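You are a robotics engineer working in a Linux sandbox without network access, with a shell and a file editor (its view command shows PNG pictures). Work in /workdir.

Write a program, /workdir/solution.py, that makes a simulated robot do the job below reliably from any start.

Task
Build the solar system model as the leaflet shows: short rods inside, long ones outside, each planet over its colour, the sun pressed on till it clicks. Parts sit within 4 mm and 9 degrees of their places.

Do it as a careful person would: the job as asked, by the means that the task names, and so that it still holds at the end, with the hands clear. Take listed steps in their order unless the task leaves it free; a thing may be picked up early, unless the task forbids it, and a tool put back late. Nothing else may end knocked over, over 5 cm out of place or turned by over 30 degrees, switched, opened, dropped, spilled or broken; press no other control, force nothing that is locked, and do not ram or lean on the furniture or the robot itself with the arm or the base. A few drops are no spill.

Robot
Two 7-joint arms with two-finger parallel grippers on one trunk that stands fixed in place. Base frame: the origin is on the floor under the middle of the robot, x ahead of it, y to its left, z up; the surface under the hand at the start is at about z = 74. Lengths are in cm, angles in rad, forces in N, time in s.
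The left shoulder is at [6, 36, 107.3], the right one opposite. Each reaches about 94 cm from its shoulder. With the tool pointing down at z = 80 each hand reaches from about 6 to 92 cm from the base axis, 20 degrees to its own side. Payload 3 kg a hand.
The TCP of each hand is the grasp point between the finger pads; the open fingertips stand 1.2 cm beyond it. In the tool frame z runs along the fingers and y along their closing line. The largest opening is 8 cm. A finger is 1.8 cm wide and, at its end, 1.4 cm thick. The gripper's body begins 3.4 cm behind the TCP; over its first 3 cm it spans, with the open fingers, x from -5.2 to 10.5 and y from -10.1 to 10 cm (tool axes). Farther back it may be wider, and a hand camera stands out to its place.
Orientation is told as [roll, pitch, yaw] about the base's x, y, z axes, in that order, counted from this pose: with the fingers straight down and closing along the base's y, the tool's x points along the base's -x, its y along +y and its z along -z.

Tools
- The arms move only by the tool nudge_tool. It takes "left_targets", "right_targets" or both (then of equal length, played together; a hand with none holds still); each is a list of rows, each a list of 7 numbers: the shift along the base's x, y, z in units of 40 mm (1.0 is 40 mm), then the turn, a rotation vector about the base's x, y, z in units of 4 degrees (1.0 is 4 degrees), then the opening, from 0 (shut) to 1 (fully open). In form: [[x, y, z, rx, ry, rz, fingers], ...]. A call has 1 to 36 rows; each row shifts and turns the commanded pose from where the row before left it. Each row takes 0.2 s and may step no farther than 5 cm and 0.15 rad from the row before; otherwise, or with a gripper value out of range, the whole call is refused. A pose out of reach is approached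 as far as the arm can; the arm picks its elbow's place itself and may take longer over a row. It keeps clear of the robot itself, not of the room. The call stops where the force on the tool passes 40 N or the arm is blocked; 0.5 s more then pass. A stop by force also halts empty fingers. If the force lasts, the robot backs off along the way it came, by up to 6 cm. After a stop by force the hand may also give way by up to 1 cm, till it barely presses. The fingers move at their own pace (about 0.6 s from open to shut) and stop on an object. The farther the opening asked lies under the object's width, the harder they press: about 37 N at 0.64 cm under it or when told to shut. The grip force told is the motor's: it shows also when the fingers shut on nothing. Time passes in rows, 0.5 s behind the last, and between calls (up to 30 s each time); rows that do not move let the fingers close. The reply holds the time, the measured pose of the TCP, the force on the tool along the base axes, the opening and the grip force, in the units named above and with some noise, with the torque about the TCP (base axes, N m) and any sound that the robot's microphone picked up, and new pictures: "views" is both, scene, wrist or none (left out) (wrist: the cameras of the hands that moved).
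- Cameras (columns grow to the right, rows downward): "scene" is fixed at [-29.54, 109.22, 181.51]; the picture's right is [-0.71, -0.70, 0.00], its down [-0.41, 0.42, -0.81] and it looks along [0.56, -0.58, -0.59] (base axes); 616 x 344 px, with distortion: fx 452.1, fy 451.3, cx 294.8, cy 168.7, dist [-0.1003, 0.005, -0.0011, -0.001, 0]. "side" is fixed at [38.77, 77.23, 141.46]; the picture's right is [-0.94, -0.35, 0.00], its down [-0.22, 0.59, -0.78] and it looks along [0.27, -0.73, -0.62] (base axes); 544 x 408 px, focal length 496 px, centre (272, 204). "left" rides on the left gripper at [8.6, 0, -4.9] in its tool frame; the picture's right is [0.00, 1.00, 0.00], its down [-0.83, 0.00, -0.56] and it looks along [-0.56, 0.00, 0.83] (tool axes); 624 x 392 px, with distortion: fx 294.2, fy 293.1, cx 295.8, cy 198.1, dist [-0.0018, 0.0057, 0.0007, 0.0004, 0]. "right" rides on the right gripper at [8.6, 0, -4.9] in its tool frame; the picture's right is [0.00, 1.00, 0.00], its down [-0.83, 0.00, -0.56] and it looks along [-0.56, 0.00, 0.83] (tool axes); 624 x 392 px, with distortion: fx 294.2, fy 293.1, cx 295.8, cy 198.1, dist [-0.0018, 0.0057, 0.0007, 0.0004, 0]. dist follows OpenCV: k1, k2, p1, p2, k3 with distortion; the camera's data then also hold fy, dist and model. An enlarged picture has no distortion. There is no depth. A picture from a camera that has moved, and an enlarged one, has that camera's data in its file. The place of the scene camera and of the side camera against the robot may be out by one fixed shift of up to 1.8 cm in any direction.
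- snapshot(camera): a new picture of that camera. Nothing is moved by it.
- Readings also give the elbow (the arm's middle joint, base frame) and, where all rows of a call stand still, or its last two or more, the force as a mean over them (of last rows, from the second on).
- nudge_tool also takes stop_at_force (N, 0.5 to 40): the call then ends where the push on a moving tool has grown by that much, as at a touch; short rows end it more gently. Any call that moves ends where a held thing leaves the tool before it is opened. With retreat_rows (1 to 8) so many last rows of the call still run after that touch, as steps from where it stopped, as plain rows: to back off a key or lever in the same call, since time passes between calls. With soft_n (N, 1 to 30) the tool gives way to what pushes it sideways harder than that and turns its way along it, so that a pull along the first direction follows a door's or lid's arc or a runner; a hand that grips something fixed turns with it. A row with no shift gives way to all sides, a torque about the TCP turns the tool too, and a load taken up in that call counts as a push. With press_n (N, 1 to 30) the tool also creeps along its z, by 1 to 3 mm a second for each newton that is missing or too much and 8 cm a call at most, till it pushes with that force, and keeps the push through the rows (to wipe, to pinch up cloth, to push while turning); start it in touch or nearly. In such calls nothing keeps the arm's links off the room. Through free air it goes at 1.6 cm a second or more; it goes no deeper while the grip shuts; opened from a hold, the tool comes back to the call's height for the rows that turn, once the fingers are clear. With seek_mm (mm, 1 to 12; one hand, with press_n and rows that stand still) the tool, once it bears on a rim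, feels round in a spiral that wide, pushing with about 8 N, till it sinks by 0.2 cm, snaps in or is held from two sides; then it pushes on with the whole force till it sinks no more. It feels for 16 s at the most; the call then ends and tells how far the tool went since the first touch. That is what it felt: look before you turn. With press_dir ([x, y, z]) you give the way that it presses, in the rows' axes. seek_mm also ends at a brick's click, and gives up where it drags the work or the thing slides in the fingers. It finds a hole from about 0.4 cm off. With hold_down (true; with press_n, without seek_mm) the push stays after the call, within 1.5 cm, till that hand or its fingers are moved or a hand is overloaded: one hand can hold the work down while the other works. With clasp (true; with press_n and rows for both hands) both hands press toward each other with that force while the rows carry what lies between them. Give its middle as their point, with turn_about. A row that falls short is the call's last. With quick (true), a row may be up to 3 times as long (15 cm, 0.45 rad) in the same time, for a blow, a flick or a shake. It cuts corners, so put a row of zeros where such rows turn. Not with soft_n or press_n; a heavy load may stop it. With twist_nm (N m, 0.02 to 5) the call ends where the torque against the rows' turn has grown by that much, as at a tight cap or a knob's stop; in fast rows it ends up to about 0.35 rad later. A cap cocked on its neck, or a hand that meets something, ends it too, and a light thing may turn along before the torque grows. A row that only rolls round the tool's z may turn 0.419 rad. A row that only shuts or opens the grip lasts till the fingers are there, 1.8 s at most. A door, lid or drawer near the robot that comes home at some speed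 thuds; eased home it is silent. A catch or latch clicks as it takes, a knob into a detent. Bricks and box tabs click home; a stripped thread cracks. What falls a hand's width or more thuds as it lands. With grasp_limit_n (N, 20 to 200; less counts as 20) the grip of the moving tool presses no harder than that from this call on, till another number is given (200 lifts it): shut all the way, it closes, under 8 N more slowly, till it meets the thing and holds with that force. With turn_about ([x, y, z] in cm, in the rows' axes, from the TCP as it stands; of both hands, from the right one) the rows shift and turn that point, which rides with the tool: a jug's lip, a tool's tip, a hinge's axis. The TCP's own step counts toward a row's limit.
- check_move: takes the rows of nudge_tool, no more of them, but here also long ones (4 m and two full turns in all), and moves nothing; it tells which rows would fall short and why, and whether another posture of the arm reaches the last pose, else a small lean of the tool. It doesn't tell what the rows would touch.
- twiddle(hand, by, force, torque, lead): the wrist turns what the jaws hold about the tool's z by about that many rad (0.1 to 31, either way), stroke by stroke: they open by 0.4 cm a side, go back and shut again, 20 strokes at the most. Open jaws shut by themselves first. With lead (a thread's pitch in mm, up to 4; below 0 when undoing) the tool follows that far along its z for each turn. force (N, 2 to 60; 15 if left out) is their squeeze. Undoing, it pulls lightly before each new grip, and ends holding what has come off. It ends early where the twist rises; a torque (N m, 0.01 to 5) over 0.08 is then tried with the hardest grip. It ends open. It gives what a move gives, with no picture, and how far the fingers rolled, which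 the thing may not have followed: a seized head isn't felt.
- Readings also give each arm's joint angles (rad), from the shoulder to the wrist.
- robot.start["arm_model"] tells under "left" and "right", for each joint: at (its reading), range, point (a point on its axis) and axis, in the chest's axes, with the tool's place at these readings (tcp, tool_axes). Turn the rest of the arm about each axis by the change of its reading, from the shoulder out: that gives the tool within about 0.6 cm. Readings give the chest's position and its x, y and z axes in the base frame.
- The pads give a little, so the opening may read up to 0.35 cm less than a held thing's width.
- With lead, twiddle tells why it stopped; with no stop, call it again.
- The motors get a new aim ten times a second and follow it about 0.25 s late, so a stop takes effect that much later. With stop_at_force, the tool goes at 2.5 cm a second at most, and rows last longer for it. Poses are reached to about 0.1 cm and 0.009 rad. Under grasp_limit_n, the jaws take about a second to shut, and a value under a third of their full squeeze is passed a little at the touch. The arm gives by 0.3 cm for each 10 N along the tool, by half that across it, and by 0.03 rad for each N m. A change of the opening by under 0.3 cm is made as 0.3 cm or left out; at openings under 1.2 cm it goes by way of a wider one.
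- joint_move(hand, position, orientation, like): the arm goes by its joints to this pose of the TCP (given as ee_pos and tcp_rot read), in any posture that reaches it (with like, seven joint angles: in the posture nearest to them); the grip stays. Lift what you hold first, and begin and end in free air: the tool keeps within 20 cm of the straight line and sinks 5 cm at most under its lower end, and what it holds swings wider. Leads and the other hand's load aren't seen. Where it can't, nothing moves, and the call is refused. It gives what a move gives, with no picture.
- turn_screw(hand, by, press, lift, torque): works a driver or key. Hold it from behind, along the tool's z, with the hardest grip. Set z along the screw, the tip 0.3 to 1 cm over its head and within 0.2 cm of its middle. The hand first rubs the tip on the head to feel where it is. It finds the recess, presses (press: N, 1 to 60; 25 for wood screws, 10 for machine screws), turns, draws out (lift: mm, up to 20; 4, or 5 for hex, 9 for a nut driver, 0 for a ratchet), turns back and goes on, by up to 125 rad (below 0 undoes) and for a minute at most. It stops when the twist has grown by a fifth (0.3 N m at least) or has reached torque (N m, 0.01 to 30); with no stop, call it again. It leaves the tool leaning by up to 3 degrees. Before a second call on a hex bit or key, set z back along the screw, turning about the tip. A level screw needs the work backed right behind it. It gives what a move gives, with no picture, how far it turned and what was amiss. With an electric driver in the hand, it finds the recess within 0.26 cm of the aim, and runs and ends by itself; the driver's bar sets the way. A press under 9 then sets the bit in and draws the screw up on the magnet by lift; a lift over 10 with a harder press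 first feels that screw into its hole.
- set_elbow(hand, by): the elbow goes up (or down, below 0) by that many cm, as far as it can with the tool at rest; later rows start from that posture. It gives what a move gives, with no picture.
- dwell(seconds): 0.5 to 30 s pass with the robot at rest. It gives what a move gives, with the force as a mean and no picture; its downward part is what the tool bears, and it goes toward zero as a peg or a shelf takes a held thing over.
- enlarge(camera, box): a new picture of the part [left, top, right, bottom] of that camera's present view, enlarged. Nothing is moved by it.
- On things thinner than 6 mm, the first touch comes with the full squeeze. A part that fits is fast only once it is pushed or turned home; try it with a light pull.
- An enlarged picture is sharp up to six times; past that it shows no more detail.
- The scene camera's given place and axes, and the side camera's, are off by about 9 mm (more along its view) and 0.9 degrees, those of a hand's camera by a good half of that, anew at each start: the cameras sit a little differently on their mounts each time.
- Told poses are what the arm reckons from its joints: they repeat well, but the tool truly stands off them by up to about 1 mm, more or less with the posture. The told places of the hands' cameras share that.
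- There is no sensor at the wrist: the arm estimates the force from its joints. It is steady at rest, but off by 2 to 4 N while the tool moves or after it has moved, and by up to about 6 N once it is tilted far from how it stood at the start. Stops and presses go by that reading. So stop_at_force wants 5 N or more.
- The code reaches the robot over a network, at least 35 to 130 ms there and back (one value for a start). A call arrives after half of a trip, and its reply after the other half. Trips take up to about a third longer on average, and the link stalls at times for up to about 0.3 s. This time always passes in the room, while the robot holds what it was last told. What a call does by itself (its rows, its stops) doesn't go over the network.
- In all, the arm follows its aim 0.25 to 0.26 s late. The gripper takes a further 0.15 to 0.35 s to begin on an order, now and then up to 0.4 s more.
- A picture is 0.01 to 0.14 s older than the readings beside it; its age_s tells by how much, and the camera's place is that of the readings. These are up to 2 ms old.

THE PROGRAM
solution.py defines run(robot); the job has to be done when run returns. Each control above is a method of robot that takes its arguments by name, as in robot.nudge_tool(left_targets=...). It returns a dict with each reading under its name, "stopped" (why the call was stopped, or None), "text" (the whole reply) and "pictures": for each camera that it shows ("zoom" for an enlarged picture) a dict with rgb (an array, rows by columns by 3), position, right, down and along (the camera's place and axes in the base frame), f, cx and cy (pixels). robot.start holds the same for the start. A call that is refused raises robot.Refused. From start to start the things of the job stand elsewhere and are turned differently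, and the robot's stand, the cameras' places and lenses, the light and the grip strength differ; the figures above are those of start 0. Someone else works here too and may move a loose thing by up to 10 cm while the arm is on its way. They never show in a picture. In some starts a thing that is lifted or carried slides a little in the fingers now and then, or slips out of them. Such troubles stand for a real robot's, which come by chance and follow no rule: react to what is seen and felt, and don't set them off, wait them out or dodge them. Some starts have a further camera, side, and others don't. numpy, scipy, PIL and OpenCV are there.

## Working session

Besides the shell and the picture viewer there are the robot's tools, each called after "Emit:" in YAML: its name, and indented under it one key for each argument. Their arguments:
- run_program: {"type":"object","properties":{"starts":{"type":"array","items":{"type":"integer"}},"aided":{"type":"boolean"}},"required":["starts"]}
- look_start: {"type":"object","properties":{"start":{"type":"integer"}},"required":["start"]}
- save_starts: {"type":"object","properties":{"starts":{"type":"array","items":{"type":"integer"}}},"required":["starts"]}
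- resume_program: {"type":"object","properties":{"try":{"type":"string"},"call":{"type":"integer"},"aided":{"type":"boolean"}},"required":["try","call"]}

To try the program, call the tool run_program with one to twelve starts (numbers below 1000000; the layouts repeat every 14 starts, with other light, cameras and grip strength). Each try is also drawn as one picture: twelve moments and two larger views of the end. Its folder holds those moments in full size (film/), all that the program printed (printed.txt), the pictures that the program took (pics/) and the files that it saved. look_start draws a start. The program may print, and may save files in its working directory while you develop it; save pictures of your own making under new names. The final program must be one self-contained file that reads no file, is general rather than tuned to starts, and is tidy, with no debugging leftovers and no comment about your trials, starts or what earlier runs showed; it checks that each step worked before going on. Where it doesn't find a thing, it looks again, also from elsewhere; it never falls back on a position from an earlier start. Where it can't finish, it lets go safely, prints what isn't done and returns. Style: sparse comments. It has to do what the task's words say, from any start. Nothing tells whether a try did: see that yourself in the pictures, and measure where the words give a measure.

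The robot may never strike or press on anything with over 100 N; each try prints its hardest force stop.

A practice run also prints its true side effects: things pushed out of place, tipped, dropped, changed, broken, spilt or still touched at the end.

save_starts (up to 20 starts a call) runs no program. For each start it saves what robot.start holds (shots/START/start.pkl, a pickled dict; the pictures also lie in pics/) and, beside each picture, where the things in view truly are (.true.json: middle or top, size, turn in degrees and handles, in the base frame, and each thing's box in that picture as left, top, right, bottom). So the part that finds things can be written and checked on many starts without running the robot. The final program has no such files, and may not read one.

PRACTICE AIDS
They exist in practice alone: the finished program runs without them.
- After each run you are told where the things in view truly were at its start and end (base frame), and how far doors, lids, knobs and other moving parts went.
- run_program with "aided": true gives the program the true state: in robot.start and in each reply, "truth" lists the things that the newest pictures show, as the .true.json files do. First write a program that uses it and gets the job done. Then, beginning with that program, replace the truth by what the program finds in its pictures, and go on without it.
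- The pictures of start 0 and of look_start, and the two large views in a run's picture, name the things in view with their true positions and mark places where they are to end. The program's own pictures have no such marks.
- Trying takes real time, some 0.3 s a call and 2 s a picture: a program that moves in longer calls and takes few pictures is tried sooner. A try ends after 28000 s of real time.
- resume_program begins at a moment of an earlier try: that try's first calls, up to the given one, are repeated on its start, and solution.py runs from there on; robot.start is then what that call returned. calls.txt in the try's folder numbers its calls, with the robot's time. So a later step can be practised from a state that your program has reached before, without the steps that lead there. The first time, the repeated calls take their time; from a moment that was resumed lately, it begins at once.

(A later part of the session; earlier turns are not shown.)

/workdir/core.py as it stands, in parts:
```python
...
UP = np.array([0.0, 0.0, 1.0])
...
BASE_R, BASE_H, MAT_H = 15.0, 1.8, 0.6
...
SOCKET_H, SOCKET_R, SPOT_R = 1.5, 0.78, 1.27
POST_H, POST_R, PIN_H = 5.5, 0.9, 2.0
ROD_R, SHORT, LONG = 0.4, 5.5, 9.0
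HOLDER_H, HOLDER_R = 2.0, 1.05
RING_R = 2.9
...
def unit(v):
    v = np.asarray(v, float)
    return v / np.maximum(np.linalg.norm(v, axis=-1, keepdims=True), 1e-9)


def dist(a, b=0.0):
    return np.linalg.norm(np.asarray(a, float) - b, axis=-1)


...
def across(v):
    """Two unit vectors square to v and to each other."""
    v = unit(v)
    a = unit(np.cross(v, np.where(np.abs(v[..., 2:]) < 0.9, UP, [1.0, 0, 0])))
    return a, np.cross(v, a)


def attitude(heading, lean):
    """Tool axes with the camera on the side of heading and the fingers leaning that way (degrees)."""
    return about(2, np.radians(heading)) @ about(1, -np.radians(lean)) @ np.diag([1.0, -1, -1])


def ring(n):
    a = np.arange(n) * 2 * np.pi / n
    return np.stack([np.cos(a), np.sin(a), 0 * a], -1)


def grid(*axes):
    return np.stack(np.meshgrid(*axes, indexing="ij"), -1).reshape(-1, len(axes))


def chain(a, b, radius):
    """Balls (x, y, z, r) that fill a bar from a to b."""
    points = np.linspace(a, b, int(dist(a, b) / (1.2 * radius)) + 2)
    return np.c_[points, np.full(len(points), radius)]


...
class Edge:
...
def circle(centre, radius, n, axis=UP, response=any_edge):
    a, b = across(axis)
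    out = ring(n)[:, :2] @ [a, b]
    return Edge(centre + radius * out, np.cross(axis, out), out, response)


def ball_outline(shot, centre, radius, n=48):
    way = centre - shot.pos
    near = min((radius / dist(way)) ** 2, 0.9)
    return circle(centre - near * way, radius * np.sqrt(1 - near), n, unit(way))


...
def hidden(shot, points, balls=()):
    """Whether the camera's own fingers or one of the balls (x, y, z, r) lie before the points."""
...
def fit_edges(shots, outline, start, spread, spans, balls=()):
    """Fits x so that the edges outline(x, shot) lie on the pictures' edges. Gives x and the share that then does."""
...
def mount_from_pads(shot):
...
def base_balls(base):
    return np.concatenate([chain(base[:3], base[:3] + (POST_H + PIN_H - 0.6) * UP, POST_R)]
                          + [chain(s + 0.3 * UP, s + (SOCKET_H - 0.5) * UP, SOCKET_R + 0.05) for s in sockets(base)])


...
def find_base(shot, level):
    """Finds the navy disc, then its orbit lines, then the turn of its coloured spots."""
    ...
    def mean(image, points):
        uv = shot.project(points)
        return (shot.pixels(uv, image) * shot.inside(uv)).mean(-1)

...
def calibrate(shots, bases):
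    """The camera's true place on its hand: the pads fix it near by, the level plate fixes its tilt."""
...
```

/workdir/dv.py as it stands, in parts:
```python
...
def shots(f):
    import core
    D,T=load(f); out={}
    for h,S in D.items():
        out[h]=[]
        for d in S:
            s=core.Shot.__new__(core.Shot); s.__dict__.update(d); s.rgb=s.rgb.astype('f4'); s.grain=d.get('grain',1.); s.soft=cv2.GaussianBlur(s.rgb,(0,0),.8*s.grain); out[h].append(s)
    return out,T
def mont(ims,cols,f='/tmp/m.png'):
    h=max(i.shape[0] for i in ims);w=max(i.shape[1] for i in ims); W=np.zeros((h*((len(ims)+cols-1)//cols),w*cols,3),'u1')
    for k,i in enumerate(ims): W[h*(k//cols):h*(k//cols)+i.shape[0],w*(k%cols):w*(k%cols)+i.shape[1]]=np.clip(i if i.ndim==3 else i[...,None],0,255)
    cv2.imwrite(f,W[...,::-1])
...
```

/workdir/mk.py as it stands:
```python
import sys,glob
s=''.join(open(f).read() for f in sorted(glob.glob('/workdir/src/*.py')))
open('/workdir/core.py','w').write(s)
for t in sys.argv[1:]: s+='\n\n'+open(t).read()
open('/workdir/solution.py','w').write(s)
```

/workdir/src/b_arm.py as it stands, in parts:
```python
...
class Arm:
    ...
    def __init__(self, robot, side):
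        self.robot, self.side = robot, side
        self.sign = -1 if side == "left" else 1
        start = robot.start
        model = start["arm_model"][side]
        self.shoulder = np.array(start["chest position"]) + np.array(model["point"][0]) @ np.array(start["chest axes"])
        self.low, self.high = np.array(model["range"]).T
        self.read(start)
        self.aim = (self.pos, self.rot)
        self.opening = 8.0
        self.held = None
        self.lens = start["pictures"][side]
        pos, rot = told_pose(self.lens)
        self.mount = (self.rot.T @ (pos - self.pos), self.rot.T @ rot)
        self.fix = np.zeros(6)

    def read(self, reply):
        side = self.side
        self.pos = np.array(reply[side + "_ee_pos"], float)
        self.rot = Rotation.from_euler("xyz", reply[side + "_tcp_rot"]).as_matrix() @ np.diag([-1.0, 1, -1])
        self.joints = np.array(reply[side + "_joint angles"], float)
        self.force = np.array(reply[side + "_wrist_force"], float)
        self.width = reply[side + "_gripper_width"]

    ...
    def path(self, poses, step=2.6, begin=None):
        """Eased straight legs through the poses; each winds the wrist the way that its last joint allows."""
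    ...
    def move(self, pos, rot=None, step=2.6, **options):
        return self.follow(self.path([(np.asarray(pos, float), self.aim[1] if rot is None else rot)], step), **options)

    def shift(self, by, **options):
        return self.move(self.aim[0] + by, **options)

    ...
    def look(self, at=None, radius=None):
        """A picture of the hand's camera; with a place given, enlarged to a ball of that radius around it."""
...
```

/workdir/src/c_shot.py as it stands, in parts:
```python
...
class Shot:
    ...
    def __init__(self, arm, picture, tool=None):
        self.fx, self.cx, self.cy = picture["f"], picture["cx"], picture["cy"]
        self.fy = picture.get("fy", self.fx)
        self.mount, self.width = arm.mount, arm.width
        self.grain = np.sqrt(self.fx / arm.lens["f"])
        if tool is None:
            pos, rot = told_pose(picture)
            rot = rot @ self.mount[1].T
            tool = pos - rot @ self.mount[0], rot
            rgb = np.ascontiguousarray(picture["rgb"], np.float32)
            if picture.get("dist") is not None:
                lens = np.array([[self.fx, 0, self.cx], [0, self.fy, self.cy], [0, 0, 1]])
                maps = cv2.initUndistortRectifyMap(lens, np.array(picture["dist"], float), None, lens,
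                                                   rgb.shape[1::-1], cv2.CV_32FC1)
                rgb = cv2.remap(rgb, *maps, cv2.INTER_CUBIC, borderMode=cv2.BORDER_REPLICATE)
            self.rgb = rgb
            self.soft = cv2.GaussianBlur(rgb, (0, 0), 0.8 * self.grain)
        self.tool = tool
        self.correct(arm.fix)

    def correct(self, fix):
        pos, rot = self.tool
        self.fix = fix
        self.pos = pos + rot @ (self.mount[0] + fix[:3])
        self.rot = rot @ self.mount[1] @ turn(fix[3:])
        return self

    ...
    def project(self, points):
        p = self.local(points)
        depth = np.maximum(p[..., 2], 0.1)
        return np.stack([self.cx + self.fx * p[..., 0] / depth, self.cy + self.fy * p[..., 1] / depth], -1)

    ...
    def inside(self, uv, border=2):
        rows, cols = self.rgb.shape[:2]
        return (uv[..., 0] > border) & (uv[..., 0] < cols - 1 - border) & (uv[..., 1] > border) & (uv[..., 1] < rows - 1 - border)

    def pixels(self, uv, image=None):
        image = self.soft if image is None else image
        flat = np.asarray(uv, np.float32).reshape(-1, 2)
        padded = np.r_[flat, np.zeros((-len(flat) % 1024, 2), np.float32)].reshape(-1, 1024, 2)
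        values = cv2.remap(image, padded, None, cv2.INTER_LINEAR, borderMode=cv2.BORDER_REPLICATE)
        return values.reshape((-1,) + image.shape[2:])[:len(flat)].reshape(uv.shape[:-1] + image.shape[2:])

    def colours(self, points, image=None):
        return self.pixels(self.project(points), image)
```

View /tmp/m.png

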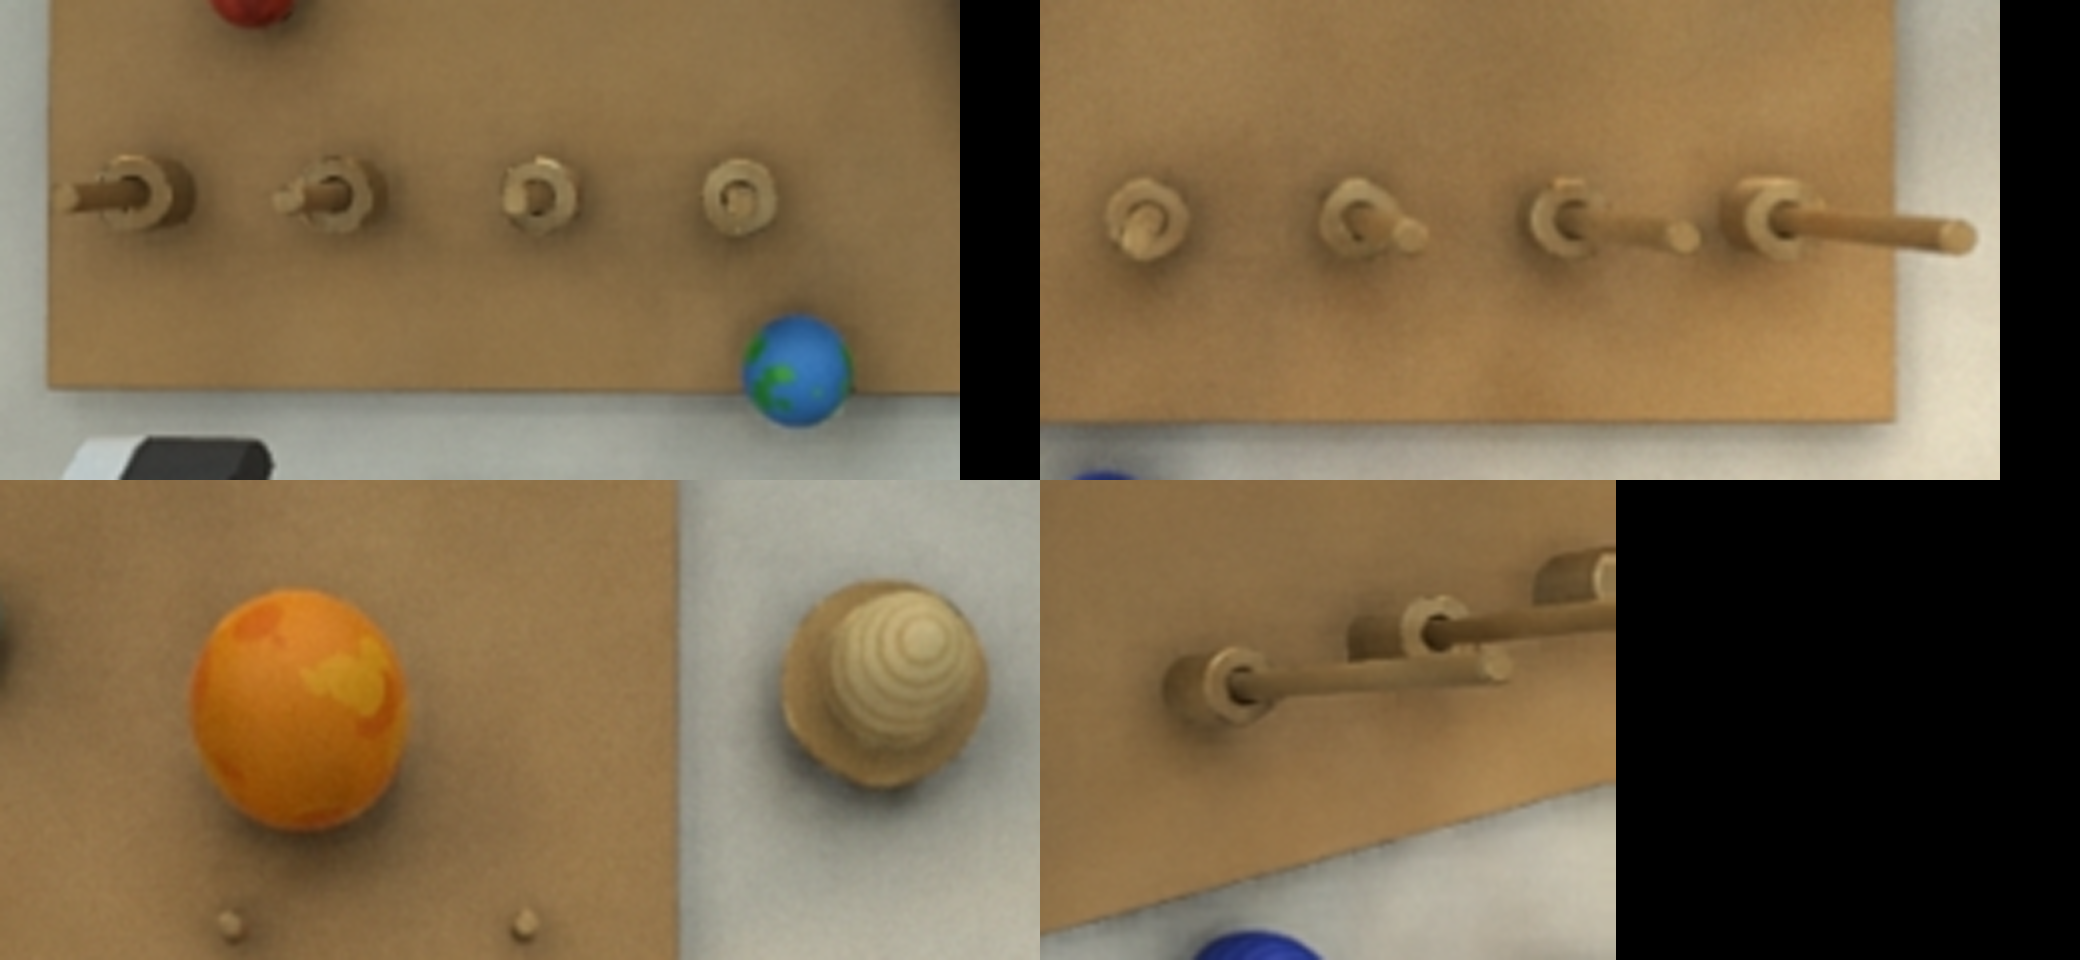

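```bash
cd /workdir && cat > src/f_parts.py <<'E'


# ---------------------------------------------------------------- the parts and the table

@dataclass(eq=False)
class Part:
    """A rod or a ball. Its foot (lower end, or the flat with the hole) lies drop cm from its middle, against axis."""
    name: str
    radius: float
    drop: float
    tint: tuple = None
    depth: float = SOCKET_H
    pos: np.ndarray = None
    axis: np.ndarray = None
    place: int = None

    @property
    def is_rod(self):
        return self.tint is None

    @property
    def foot(self):
        return self.pos - self.drop * self.axis

    def balls(self, pos=None, axis=None):
        pos, axis = (self.pos, self.axis) if pos is None else (pos, axis)
        if self.is_rod:
            return chain(pos - (self.drop - 0.3) * axis, pos + (self.drop - 0.3) * axis, ROD_R + 0.05)
        body = np.r_[pos, self.radius][None]
        if self.name == "Saturn":
            return np.r_[body, np.c_[circle(pos, RING_R - 0.8, 12, axis).points, np.full(12, 0.9)]]
        return body


def kit():
    """The sun and the planets. A tint is log(red/green), log(blue/green) and log(green), each against the mat's."""
    return [Part("the sun", 2.85, 2.65, (0.4, -0.9, -0.05), PIN_H),
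            Part("Mercury", 1.1, 0.8, (-0.19, 0.32, -0.3), 1.2), Part("Venus", 1.45, 1.25, (-0.08, -0.33, 0.13), 1.7),
            Part("Earth", 1.6, 1.4, (-0.87, 0.58, -0.17), 1.8), Part("Mars", 1.25, 1.05, (0.7, 0.1, -0.95), 1.4),
            Part("Jupiter", 2.6, 2.4, (0.055, 0.0, -0.15), 1.8), Part("Saturn", 2.0, 1.8, (-0.08, -0.01, 0.15), 1.8),
            Part("Uranus", 1.85, 1.65, (-0.85, 0.33, 0.04), 1.8), Part("Neptune", 1.8, 1.6, (-0.6, 1.2, -0.7), 1.8)]


def tint_of(rgb):
    r, g, b = np.moveaxis(np.log(np.maximum(rgb, 0) + 10), -1, 0)
    return np.stack([r - g, b - g, g], -1)


def mat_tint(shot, base):
    points = base[:3] - BASE_H * UP + np.r_[ring(90) * (BASE_R + 3), ring(90) * (BASE_R + 6)]
    tints = tint_of(shot.colours(points[shot.inside(shot.project(points))]))
    warmth = tints[:, 0] - tints[:, 1]
    return np.median(tints[warmth > np.percentile(warmth, 85) - 0.12], 0)


class Table:
    """What is known of the work place."""
    STEP = 0.2

    def __init__(self, base, shots):
        self.base, self.parts, self.holders = base, [], []
        self.level = base[2] - BASE_H - MAT_H
        self.corner = base[:2] - [32, 66]
        self.shape = (int(52 / self.STEP), int(132 / self.STEP))
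        self.spots = self.corner + self.STEP * grid(*map(np.arange, self.shape))
        points = np.c_[self.spots, np.full(len(self.spots), self.level + MAT_H)]
        votes = 10.0 * (dist(self.spots, base[:2]) < BASE_R + 1)
        for shot in shots:
            off = dist(tint_of(shot.colours(points))[:, :2], shot.mat[:2])
            votes += np.where(off < 0.17, 1, -1) * (shot.inside(shot.project(points)) & ~hidden(shot, points))
        mat, box = (votes > 0).astype(np.uint8).reshape(self.shape), np.ones((41, 41), np.uint8)
        self.mat = cv2.morphologyEx(cv2.morphologyEx(mat, cv2.MORPH_CLOSE, box), cv2.MORPH_OPEN, box)

    def ground(self, points):
        cell = np.clip(np.round((points[..., :2] - self.corner) / self.STEP).astype(int), 0, np.subtract(self.shape, 1))
        return np.where(dist(points[..., :2], self.base[:2]) < BASE_R, self.base[2],
                        self.level + MAT_H * self.mat[cell[..., 0], cell[..., 1]])

    def balls(self, without=None):
        """All that stands on the table, as balls."""
        holders = [chain(h + 0.5 * UP, h + (HOLDER_H - 0.8) * UP, HOLDER_R + 0.1) for h in self.holders]
        return np.concatenate([base_balls(self.base)] + holders
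                              + [p.balls() for p in self.parts if p is not without and p.pos is not None])
E
cat > src/g_find.py <<'E'


# ---------------------------------------------------------------- finding things

def agreement(shot, points, along):
    """How well the picture's edges run along the given directions (-1 to 1), and which points are in view."""
    if shot.slopes is None:
        logs = cv2.GaussianBlur(np.log(np.maximum(shot.soft, 0) + 20), (0, 0), 0.5 * shot.grain) * shot.grain
        gx, gy = (cv2.Sobel(logs, -1, *order, scale=1 / 8) for order in ((1, 0), (0, 1)))
        xx, yy, xy = (gx * gx).sum(-1), (gy * gy).sum(-1), (gx * gy).sum(-1)
        shot.slopes = np.stack([yy - xx, -2 * xy], -1) / (xx + yy + 0.03 ** 2)[..., None]
    uv = shot.project(points)
    tx, ty = np.moveaxis(unit(shot.project(points + 0.05 * along) - uv), -1, 0)
    slopes = shot.pixels(uv, shot.slopes)
    return slopes[..., 0] * (tx * tx - ty * ty) + 2 * slopes[..., 1] * tx * ty, shot.inside(uv)


def mean_agreement(shot, points, along):
    value, seen = agreement(shot, points, along)
    return (value * seen).sum(-1) / np.maximum(seen.sum(-1), 0.7 * seen.shape[-1])


def tint_match(shot, part, centres):
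    a, b = across(centres - shot.pos)
    face = part.radius * np.r_[0.3 * ring(4), 0.55 * ring(8), 0.75 * ring(8)]
    tint = tint_of(shot.colours(centres[:, None] + face[:, :1] * a[:, None] + face[:, 1:2] * b[:, None]).mean(1)) - shot.mat
    slack = 0.055 + 0.16 * dist(part.tint[:2])
    return np.exp(-0.5 * (dist(tint[:, :2], part.tint[:2]) / slack) ** 2 - 0.5 * ((tint[:, 2] - part.tint[2]) / 0.35) ** 2)


def ball_score(shot, part, centres):
    score = np.zeros(len(centres))
    rough = dist(tint_of(shot.colours(centres))[:, :2] - shot.mat[:2], part.tint[:2]) < 0.2 + 0.7 * dist(part.tint[:2])
    index = np.flatnonzero(rough | (tint_of(shot.colours(centres))[:, 2] < shot.mat[2] - 0.7))
    if len(index):
        score[index] = tint_match(shot, part, centres[index])
        index = np.flatnonzero(score > 0.1)
    if len(index):
        a, b = (v[:, None] for v in across(centres[index] - shot.pos))
        c, s, _ = ring(20).T[..., None]
        round_ = mean_agreement(shot, centres[index, None] + part.radius * (c * a + s * b), c * b - s * a)
        score[index] = np.sqrt(score[index]) * round_
    return score * (score > 0.1)


def rod_score(shot, feet, axis, begin, end):
    """How well a rod from each foot along axis shows, between begin and end cm from the foot."""
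    side = unit(np.cross(axis, feet - shot.pos))[:, None]
    t = np.linspace(begin, end, 5)[:, None]
    sides = feet[:, None] + np.r_[t, t] * axis + ROD_R * np.repeat([1, -1], 5)[:, None] * side
    cap = circle(end * axis, ROD_R, 8, axis)
    return 0.5 * (mean_agreement(shot, sides, axis) + mean_agreement(shot, feet[:, None] + cap.points, cap.along))


def holder_score(shot, feet):
    top = [circle(HOLDER_H * UP, radius, n) for radius, n in ((HOLDER_R, 12), (0.5, 6))]
    return mean_agreement(shot, feet[:, None] + np.concatenate([e.points for e in top]), np.concatenate([e.along for e in top]))


def peaks(table, shots, height, score, allowed, count, apart):
    """The best places on the table for score(shot, points), as a mean over the pictures that show them."""
    points = np.c_[table.spots, table.ground(table.spots) + height]
    total, weight = np.zeros(len(points)), np.full(len(points), 0.1)
    for shot in shots:
        steep = -unit(points - shot.pos)[:, 2]
        index = np.flatnonzero(allowed & (steep > 0.6) & shot.inside(shot.project(points), 6))
        index = index[~hidden(shot, points[index])]
        if len(index):
            value = np.zeros(len(points), np.float32)
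            value[index] = score(shot, points[index])
            total[index] += steep[index] ** 3 * cv2.dilate(value.reshape(table.shape), np.ones((3, 3))).ravel()[index]
            weight[index] += steep[index] ** 3
    total = cv2.GaussianBlur((total / weight).reshape(table.shape), (0, 0), 0.7).ravel()
    found = []
    for _ in range(count):
        best = total.argmax()
        found.append((total[best], points[best]))
        total = total * (dist(table.spots, table.spots[best]) > apart)
    return found
E
python3 - <<'E'
s=open('/workdir/src/c_shot.py').read()
s=s.replace("self.mount, self.width = arm.mount, arm.width","self.mount, self.width, self.mat, self.slopes = arm.mount, arm.width, arm.mat, None")
open('/workdir/src/c_shot.py','w').write(s)
s=open('/workdir/src/b_arm.py').read()
s=s.replace("        self.fix = np.zeros(6)\n","        self.fix, self.mat = np.zeros(6), None\n")
open('/workdir/src/b_arm.py','w').write(s)
s=open('/workdir/dv.py').read()
s=s.replace("s.grain=d.get('grain',1.);","s.grain=d.get('grain',1.); s.slopes=None;")
open('/workdir/dv.py','w').write(s)
E
python3 mk.py; cat > /tmp/t.py <<'E'
import sys; sys.path.insert(0,'/workdir')
import dv,core,numpy as np,time
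from core import *
for f in('009_start5','009_start11'):
    S,T=dv.shots(f'runs/{f}/survey.pkl'); print({t['name']:t['centre'] for t in T if 'rod' not in t['name']})
    al=[];BB=[]
    for h in S:
        ss=S[h][1:3]; fix=mount_from_pads(ss[1]); B=[find_base(s.correct(fix),76.4)[0] for s in ss]
        fix,B=calibrate(ss,B); m=mat_tint(ss[1],B[1]); BB.append(B.mean(0)); print(m)
        for s in S[h][:3]: s.correct(fix); s.mat=m; al.append(s)
    t=time.time(); tb=Table(np.mean(BB,0),al); i,j=np.nonzero(tb.mat); print(tb.corner+.2*np.array([[i.min(),j.min()],[i.max(),j.max()]]),time.time()-t)
    allowed=dist(tb.spots,tb.base[:2])>15
    for p in kit():
        t=time.time(); F=peaks(tb,al,p.drop+.05,lambda s,c:ball_score(s,p,c),allowed,3,2)
        s=al[3] ; c=F[0][1]
        print(p.name,[(round(float(v),2),c.round(1).tolist()) for v,c in F],round(time.time()-t,2))
    t=time.time(); F=peaks(tb,al,0,holder_score,allowed,11,1.5); print([(round(float(v),2),c.round(1).tolist()[:2]) for v,c in F],time.time()-t)
    for L in(5.5,9):
        t=time.time(); F=peaks(tb,al,0,lambda s,c:rod_score(s,c,UP,2.5,L),allowed,7,1.5); print(L,[(round(float(v),2),c.round(1).tolist()[:2]) for v,c in F],time.time()-t)
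    if f[-1]=='5':
        for s,c,r in((al[3],np.array([82.,-30.5,77.3]),2.8),(al[3],np.array([60.,-18.5,75.6]),1.8)):
            x,sh=fit_edges([al[3],al[4]],lambda x,s:[ball_outline(s,x[:3],x[3])],np.r_[c,r],[1,1,.5,.2],(10,6,3,2,1.5)); print(x,sh,tint_of(s.colours(ball_outline(s,x[:3],.55*r).points).mean(0))-s.mat)
E
python3 /tmp/t.py
```

```text
{'model base': [78.5, 1.0, 79.2], 'grey planet': [57.9, 30.7, 75.0], 'yellow planet': [56.7, 23.4, 75.3], 'blue and green planet': [63.5, 20.4, 76.1], 'red planet': [74.6, 36.4, 75.7], 'striped brown planet': [55.0, -27.8, 76.5], 'ringed planet': [83.8, -46.6, 75.9], 'teal planet': [85.5, -20.0, 76.4]}
[ 0.207 -0.398  4.739]
[ 0.218 -0.403  4.921]
[[ 62.639 -40.736]
 [ 98.439  42.864]] 0.697249174118042
the sun [(0.8, [82.2, -30.1, 77.2]), (0.12, [80.2, -29.7, 77.2]), (0.07, [81.4, -28.1, 77.2])] 0.37
Mercury [(0.71, [58.0, 30.7, 74.8]), (0.29, [48.2, 8.9, 74.8]), (0.28, [48.4, 12.5, 74.8])] 1.24
Venus [(0.68, [56.8, 23.5, 75.2]), (0.0, [57.8, 21.7, 75.2]), (0.0, [46.6, -64.9, 75.2])] 0.5
Earth [(0.81, [63.8, 20.5, 76.0]), (0.45, [85.8, -19.9, 76.0]), (0.02, [83.8, -19.7, 76.0])] 0.55
Mars [(0.85, [74.6, 36.3, 75.6]), (0.0, [74.4, 34.3, 75.6]), (0.0, [46.6, -64.9, 75.0])] 0.34
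Jupiter [(0.64, [55.0, -27.5, 76.4]), (0.28, [83.0, -45.5, 76.4]), (0.19, [65.6, -11.1, 77.0])] 0.71
Saturn [(0.46, [83.8, -46.5, 75.8]), (0.45, [54.6, -28.3, 75.8]), (0.36, [57.6, 22.7, 75.8])] 0.79
Uranus [(0.83, [85.6, -19.9, 76.2]), (0.38, [64.0, 20.3, 76.2]), (0.02, [87.0, -21.5, 76.2])] 0.53
Neptune [(0.84, [59.8, -18.1, 75.6]), (0.0, [58.6, -16.5, 75.6]), (0.0, [58.2, -19.3, 75.6])] 0.53
[(0.67, [58.4, 30.7]), (0.63, [68.8, 22.1]), (0.56, [68.8, 27.9]), (0.51, [74.8, 36.3]), (0.5, [60.2, -18.1]), (0.49, [68.6, -19.3]), (0.48, [64.2, 20.3]), (0.47, [68.6, 33.7]), (0.42, [68.6, -25.1]), (0.41, [56.8, 23.7]), (0.41, [68.6, -36.7])] 0.8474664688110352
5.5 [(0.51, [68.6, -37.3]), (0.45, [68.8, 33.9]), (0.41, [97.8, -21.1]), (0.41, [68.6, 38.9]), (0.39, [68.4, -25.9]), (0.39, [68.4, -31.5]), (0.38, [56.2, -28.7])] 0.8628242015838623
9 [(0.49, [68.4, -36.7]), (0.44, [68.6, -19.3]), (0.41, [68.6, -25.1]), (0.39, [94.8, -19.3]), (0.33, [68.4, -31.7]), (0.31, [68.8, 33.7]), (0.28, [93.0, -15.3])] 0.8597722053527832
[ 82.076 -30.161  77.185   2.887] 0.5208333333333334 [ 0.26  -0.844 -0.196]
[ 59.655 -18.085  75.412   1.691] 0.9791666666666666 [-0.48   1.18  -0.805]
{'model base': [78.5, 11.0, 79.2], 'grey planet': [58.9, 38.3, 75.0], 'yellow planet': [58.3, 48.9, 75.3], 'blue and green planet': [80.0, 35.7, 76.1], 'red planet': [75.6, 47.6, 75.7], 'striped brown planet': [77.1, -14.0, 77.1], 'ringed planet': [79.9, -29.3, 76.5], 'teal planet': [85.5, -10.0, 76.4]}
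[ 0.243 -0.394  4.704]
[ 0.226 -0.389  4.669]
[[ 62.635 -30.69 ]
 [ 98.435  52.91 ]] 0.6935150623321533
the sun [(0.81, [85.6, -18.9, 77.3]), (0.17, [83.6, -18.7, 77.3]), (0.04, [84.8, -16.9, 77.3])] 0.36
Mercury [(0.6, [59.0, 38.5, 74.8]), (0.26, [51.4, -48.9, 74.8]), (0.24, [96.8, -6.1, 74.8])] 1.28
Venus [(0.63, [58.4, 49.1, 75.3]), (0.0, [46.6, -54.9, 75.3]), (0.0, [46.6, -54.9, 75.3])] 0.5
Earth [(0.83, [80.2, 35.9, 76.0]), (0.36, [85.8, -9.9, 76.0]), (0.03, [83.8, -10.1, 76.0])] 0.58
Mars [(0.79, [75.8, 47.7, 75.7]), (0.0, [74.6, 46.1, 75.7]), (0.0, [46.6, -54.9, 75.1])] 0.34
Jupiter [(0.55, [77.2, -13.9, 77.0]), (0.2, [65.4, -27.5, 77.0]), (0.19, [67.6, 49.7, 77.0])] 0.7
Saturn [(0.48, [80.2, -29.3, 76.4]), (0.32, [58.6, 48.7, 75.8]), (0.3, [77.8, -14.3, 76.4])] 0.78
Uranus [(0.78, [85.6, -9.9, 76.3]), (0.46, [80.0, 35.9, 76.3]), (0.01, [83.6, -10.1, 76.3])] 0.59
Neptune [(0.83, [63.6, -8.9, 76.2]), (0.0, [64.8, -7.3, 76.2]), (0.0, [61.6, -9.1, 75.6])] 0.58
[(0.68, [59.4, 38.5]), (0.63, [68.8, 32.3]), (0.62, [75.8, 47.7]), (0.6, [68.8, 38.1]), (0.52, [59.0, 49.1]), (0.51, [64.2, -8.9]), (0.5, [68.8, 43.9]), (0.47, [68.6, -15.1]), (0.45, [68.6, -9.5]), (0.44, [68.6, -20.9]), (0.42, [80.6, 36.3])] 0.9293901920318604
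5.5 [(0.5, [68.8, 32.3]), (0.49, [68.6, -27.3]), (0.47, [68.8, 44.1]), (0.39, [68.8, 48.9]), (0.38, [68.0, -9.9]), (0.38, [68.2, -16.1]), (0.36, [79.0, 34.5])] 0.9544045925140381
9 [(0.55, [68.6, -9.5]), (0.47, [68.6, -26.7]), (0.38, [96.8, 25.5]), (0.36, [97.0, 23.1]), (0.36, [68.6, -15.1]), (0.34, [68.6, -21.1]), (0.33, [68.8, 44.1])] 0.9489548206329346
```

```bash
cd /workdir && cat > t_survey.py <<'E'
import pickle
def pack(s):
    d=dict(s.__dict__); d['soft']=None; d['slopes']=None; d['rgb']=np.clip(s.rgb+.5,0,255).astype('u1'); return d
def run(robot):
    A={h:Arm(robot,h) for h in('left','right')}; out={}; BB=[]
    T=robot.start['truth']
    for a in A.values(): a.move([52,-42.*a.sign,104],attitude(0,34),4)
    for h,a in A.items():
        S=[]
        for x,y,f in((57,46,0),(71,36,0),(57,22,0),(70,10,-12),(62,0,-20)):
            a.move([x,-a.sign*y,97],attitude(-a.sign*f,34),4); S.append(a.look())
        a.move([52,-42.*a.sign,104],attitude(0,34),4)
        fix=mount_from_pads(S[3]); F=[(s,)+find_base(s.correct(fix),76.4) for s in S[2:]]; print([(b.round(2).tolist(),round(sh,2)) for _,b,sh in F])
        F=[f for f in F if f[2]>.4]; a.fix,B=calibrate([f[0] for f in F],[f[1] for f in F]); a.mat=mat_tint(S[3],B[0]); BB.append(B.mean(0))
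        for s in S: s.correct(a.fix); s.mat=a.mat
        out[h]=S
    al=out['left']+out['right']; tb=Table(np.mean(BB,0),al); allowed=dist(tb.spots,tb.base[:2])>15
    things=[(p.name,peaks(tb,al,p.drop+.05,lambda s,c:ball_score(s,p,c),allowed,1,2)[0][1],p.radius+1) for p in kit()]
    for nm in('short rod','long rod'):
        t=[t for t in T if t['name']==nm][1]; things.append((nm,np.array(t['centre']),t['size'][2]*.4))
    for h,a in A.items():
        out[h+'z']=[]
        for nm,c,r in things:
            if (c[1]>tb.base[1])!=(h=='left'): continue
            p=np.r_[c[:2],max(c[2]+9,88.)]; a.move(p+[0,0,4],attitude(0,28),4); a.move(p); s=a.look(c,r); s.name=nm; s.at=c; out[h+'z'].append(s); a.shift(4*UP)
        a.move([52,-42.*a.sign,104],attitude(0,34),4)
    pickle.dump(({h:[pack(s) for s in S] for h,S in out.items()},T),open('survey.pkl','wb'))
E
python3 - <<'E'
s=open('/workdir/src/f_parts.py').read()
s=s.replace("(0.4, -0.9, -0.05)","(0.3, -0.85, -0.15)").replace('"Neptune", 1.8, 1.6, (-0.6, 1.2, -0.7)','"Neptune", 1.7, 1.5, (-0.48, 1.18, -0.8)')
open('/workdir/src/f_parts.py','w').write(s)
E
python3 mk.py t_survey.py
```

```text
(no output)
```

Emit:
run_program:
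  starts: [6,21,11,27]
  aided: true

```text
start 6: the program ran to its end; ended at 132 s after 70 calls; force stops 0; side effects: none; picture: runs/010_start6/film.png
truly, at the start (base frame, cm): model base middle [78.5, -4.0, 79.2], turned -90.0 degrees; short rod middle [68.5, 34.5, 77.3], turned -90.0 degrees; grey planet middle [74.5, 33.2, 75.6], turned 84.0 degrees; short rod middle [68.5, 28.7, 77.3], turned -90.0 degrees; yellow planet middle [74.0, 25.5, 75.9], turned 34.0 degrees; short rod middle [68.5, 22.9, 77.3], turned -90.0 degrees; blue and green planet middle [58.4, 23.3, 75.5], turned 171.0 degrees; short rod middle [68.5, 17.1, 77.3], turned -90.0 degrees; red planet middle [83.8, 26.0, 75.7], turned 116.0 degrees; long rod middle [68.5, -24.5, 79.1], turned -90.0 degrees; striped brown planet middle [54.3, -26.0, 76.5], turned -177.0 degrees; long rod middle [68.5, -30.3, 79.1], turned -90.0 degrees; ringed planet middle [79.2, -44.2, 76.5], turned 165.0 degrees; long rod middle [68.5, -36.1, 79.1], turned -90.0 degrees; teal planet middle [85.5, -25.0, 76.4], turned -90.0 degrees; long rod middle [68.5, -41.9, 79.1], turned -90.0 degrees
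truly, at the end (base frame, cm): model base middle [78.5, -4.0, 79.2], turned -90.0 degrees; short rod middle [68.5, 34.5, 77.3], turned -90.0 degrees; grey planet middle [74.5, 33.2, 75.6], turned 84.0 degrees; short rod middle [68.5, 28.7, 77.3], turned -90.0 degrees; yellow planet middle [74.0, 25.5, 75.9], turned 34.0 degrees; short rod middle [68.5, 22.9, 77.3], turned -90.0 degrees; blue and green planet middle [58.4, 23.3, 75.5], turned 171.0 degrees; short rod middle [68.5, 17.1, 77.3], turned -90.0 degrees; red planet middle [83.8, 26.0, 75.7], turned 116.0 degrees; long rod middle [68.5, -24.5, 79.1], turned -90.0 degrees; striped brown planet middle [54.3, -26.0, 76.5], turned -177.0 degrees; long rod middle [68.5, -30.3, 79.1], turned -90.0 degrees; ringed planet middle [79.2, -44.2, 76.5], turned 165.0 degrees; long rod middle [68.5, -36.1, 79.1], turned -90.0 degrees; teal planet middle [85.5, -25.0, 76.4], turned -90.0 degrees; long rod middle [68.5, -41.9, 79.1], turned -90.0 degrees
[([78.79, -4.07, 76.01, -0.01], np.float64(0.69)), ([78.84, -3.91, 76.3, -0.0], np.float64(0.7)), ([78.88, -3.97, 76.59, -0.0], np.float64(0.67))]
[([78.89, -3.9, 76.56, 0.0], np.float64(0.68)), ([78.92, -3.84, 76.51, 0.0], np.float64(0.71)), ([78.85, -3.76, 76.66, -0.0], np.float64(0.69))]

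start 21: the program ran to its end; ended at 130 s after 70 calls; force stops 0; side effects: none; picture: runs/010_start21/film.png
truly, at the start (base frame, cm): model base middle [78.5, 1.0, 79.2], turned -90.0 degrees; short rod middle [68.5, 39.5, 77.3], turned -90.0 degrees; grey planet middle [76.2, 34.5, 75.6], turned 51.0 degrees; short rod middle [68.5, 33.7, 77.3], turned -90.0 degrees; yellow planet middle [72.6, 19.2, 75.9], turned 70.0 degrees; short rod middle [68.5, 27.9, 77.3], turned -90.0 degrees; blue and green planet middle [81.9, 32.3, 76.1], turned -111.0 degrees; short rod middle [68.5, 22.1, 77.3], turned -90.0 degrees; red planet middle [58.3, 34.9, 75.1], turned 152.0 degrees; long rod middle [68.5, -19.5, 79.1], turned -90.0 degrees; striped brown planet middle [73.6, -19.2, 77.1], turned -157.0 degrees; long rod middle [68.5, -25.3, 79.1], turned -90.0 degrees; ringed planet middle [62.9, -39.3, 76.5], turned 150.0 degrees; long rod middle [68.5, -31.1, 79.1], turned -90.0 degrees; teal planet middle [85.5, -20.0, 76.4], turned -90.0 degrees; long rod middle [68.5, -36.9, 79.1], turned -90.0 degrees
truly, at the end (base frame, cm): model base middle [78.5, 1.0, 79.2], turned -90.0 degrees; short rod middle [68.5, 39.5, 77.3], turned -90.0 degrees; grey planet middle [76.2, 34.5, 75.6], turned 51.0 degrees; short rod middle [68.5, 33.7, 77.3], turned -90.0 degrees; yellow planet middle [72.6, 19.2, 75.9], turned 70.0 degrees; short rod middle [68.5, 27.9, 77.3], turned -90.0 degrees; blue and green planet middle [81.9, 32.3, 76.1], turned -111.0 degrees; short rod middle [68.5, 22.1, 77.3], turned -90.0 degrees; red planet middle [58.3, 34.9, 75.1], turned 152.0 degrees; long rod middle [68.5, -19.5, 79.1], turned -90.0 degrees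; striped brown planet middle [73.6, -19.2, 77.1], turned -157.0 degrees; long rod middle [68.5, -25.3, 79.1], turned -90.0 degrees; ringed planet middle [62.9, -39.3, 76.5], turned 150.0 degrees; long rod middle [68.5, -31.1, 79.1], turned -90.0 degrees; teal planet middle [85.5, -20.0, 76.4], turned -90.0 degrees; long rod middle [68.5, -36.9, 79.1], turned -90.0 degrees
[([78.47, 1.01, 76.09, 0.0], np.float64(0.76)), ([78.43, 1.02, 76.19, 0.0], np.float64(0.75)), ([78.41, 1.04, 76.2, 0.0], np.float64(0.75))]
[([78.63, 1.22, 76.56, 0.0], np.float64(0.73)), ([78.69, 1.23, 76.49, 0.0], np.float64(0.73)), ([78.7, 1.3, 76.49, 0.0], np.float64(0.79))]

start 11: the program ran to its end; ended at 124 s after 70 calls; force stops 0; side effects: none; picture: runs/010_start11/film.png
truly, at the start (base frame, cm): model base middle [78.5, 11.0, 79.2], turned -90.0 degrees; short rod middle [68.5, 49.5, 77.3], turned -90.0 degrees; grey planet middle [58.9, 38.3, 75.0], turned -178.0 degrees; short rod middle [68.5, 43.7, 77.3], turned -90.0 degrees; yellow planet middle [58.3, 48.9, 75.3], turned -33.0 degrees; short rod middle [68.5, 37.9, 77.3], turned -90.0 degrees; blue and green planet middle [80.0, 35.7, 76.1], turned -168.0 degrees; short rod middle [68.5, 32.1, 77.3], turned -90.0 degrees; red planet middle [75.6, 47.6, 75.7], turned -71.0 degrees; long rod middle [68.5, -9.5, 79.1], turned -90.0 degrees; striped brown planet middle [77.1, -14.0, 77.1], turned -21.0 degrees; long rod middle [68.5, -15.3, 79.1], turned -90.0 degrees; ringed planet middle [79.9, -29.3, 76.5], turned -74.0 degrees; long rod middle [68.5, -21.1, 79.1], turned -90.0 degrees; teal planet middle [85.5, -10.0, 76.4], turned -90.0 degrees; long rod middle [68.5, -26.9, 79.1], turned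 -90.0 degrees
truly, at the end (base frame, cm): model base middle [78.5, 11.0, 79.2], turned -90.0 degrees; short rod middle [68.5, 49.5, 77.3], turned -90.0 degrees; grey planet middle [58.9, 38.3, 75.0], turned -178.0 degrees; short rod middle [68.5, 43.7, 77.3], turned -90.0 degrees; yellow planet middle [58.3, 48.9, 75.3], turned -33.0 degrees; short rod middle [68.5, 37.9, 77.3], turned -90.0 degrees; blue and green planet middle [80.0, 35.7, 76.1], turned -168.0 degrees; short rod middle [68.5, 32.1, 77.3], turned -90.0 degrees; red planet middle [75.6, 47.6, 75.7], turned -71.0 degrees; long rod middle [68.5, -9.5, 79.1], turned -90.0 degrees; striped brown planet middle [77.1, -14.0, 77.1], turned -21.0 degrees; long rod middle [68.5, -15.3, 79.1], turned -90.0 degrees; ringed planet middle [79.9, -29.3, 76.5], turned -74.0 degrees; long rod middle [68.5, -21.1, 79.1], turned -90.0 degrees; teal planet middle [85.5, -10.0, 76.4], turned -90.0 degrees; long rod middle [68.5, -26.9, 79.1], turned -90.0 degrees
[([78.64, 11.18, 76.35, 0.0], np.float64(0.71)), ([78.54, 11.12, 76.32, 0.01], np.float64(0.71)), ([78.52, 11.19, 76.18, 0.0], np.float64(0.65))]
[([79.22, 8.27, 77.29, -2.66], np.float64(0.16)), ([78.58, 11.12, 76.52, -0.0], np.float64(0.68)), ([78.5, 11.15, 76.43, -0.0], np.float64(0.7))]

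start 27: the program ran to its end; ended at 134 s after 70 calls; force stops 0; side effects: none; picture: runs/010_start27/film.png
truly, at the start (base frame, cm): model base middle [79.4, -10.5, 79.2], turned -90.0 degrees; short rod middle [69.4, 28.0, 77.3], turned -90.0 degrees; grey planet middle [86.5, 8.2, 75.6], turned -112.0 degrees; short rod middle [69.4, 22.2, 77.3], turned -90.0 degrees; yellow planet middle [73.3, 18.0, 75.9], turned 89.0 degrees; short rod middle [69.4, 16.4, 77.3], turned -90.0 degrees; blue and green planet middle [56.9, 6.9, 75.5], turned 43.0 degrees; short rod middle [69.4, 10.6, 77.3], turned -90.0 degrees; red planet middle [78.3, 21.8, 75.7], turned -99.0 degrees; long rod middle [69.4, -31.0, 79.1], turned -90.0 degrees; striped brown planet middle [75.2, -32.4, 77.1], turned 168.0 degrees; long rod middle [69.4, -36.8, 79.1], turned -90.0 degrees; ringed planet middle [60.7, -51.4, 76.0], turned -104.0 degrees; long rod middle [69.4, -42.6, 79.1], turned -90.0 degrees; teal planet middle [86.4, -31.5, 76.4], turned -90.0 degrees; long rod middle [69.4, -48.4, 79.1], turned -90.0 degrees
truly, at the end (base frame, cm): model base middle [79.4, -10.5, 79.2], turned -90.0 degrees; short rod middle [69.4, 28.0, 77.3], turned -90.0 degrees; grey planet middle [86.5, 8.2, 75.6], turned -112.0 degrees; short rod middle [69.4, 22.2, 77.3], turned -90.0 degrees; yellow planet middle [73.3, 18.0, 75.9], turned 89.0 degrees; short rod middle [69.4, 16.4, 77.3], turned -90.0 degrees; blue and green planet middle [56.9, 6.9, 75.5], turned 43.0 degrees; short rod middle [69.4, 10.6, 77.3], turned -90.0 degrees; red planet middle [78.3, 21.8, 75.7], turned -99.0 degrees; long rod middle [69.4, -31.0, 79.1], turned -90.0 degrees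; striped brown planet middle [75.2, -32.4, 77.1], turned 168.0 degrees; long rod middle [69.4, -36.8, 79.1], turned -90.0 degrees; ringed planet middle [60.7, -51.4, 76.0], turned -104.0 degrees; long rod middle [69.4, -42.6, 79.1], turned -90.0 degrees; teal planet middle [86.4, -31.5, 76.4], turned -90.0 degrees; long rod middle [69.4, -48.4, 79.1], turned -90.0 degrees
[([79.49, -10.48, 76.05, 0.01], np.float64(0.72)), ([79.38, -10.47, 76.1, 0.01], np.float64(0.69)), ([79.35, -10.43, 76.08, 0.0], np.float64(0.74))]
[([79.57, -10.31, 76.48, -0.0], np.float64(0.76)), ([79.56, -10.19, 76.31, -0.0], np.float64(0.74)), ([79.52, -10.16, 76.22, -0.0], np.float64(0.73))]
```

```bash
cd /workdir; cat > /tmp/t.py <<'E'
import sys; sys.path.insert(0,'/workdir')
import dv,core,numpy as np,time
from core import *
ims=[]
for f in('010_start6','010_start21','010_start11','010_start27'):
    S,T=dv.shots(f'runs/{f}/survey.pkl')
    for s in S['leftz']+S['rightz']:
        r,c=s.rgb.shape[:2]; u=int(np.clip(s.project(s.at)[0],r//2,c-r//2))
        ims.append(cv2.resize(s.rgb[:,u-r//2:u+r//2],(180,180),interpolation=cv2.INTER_AREA))
print(s.rgb.shape,s.fx)
dv.mont(ims,11)
E
python3 /tmp/t.py
```

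```text
(388, 624, 3) 863.2
```

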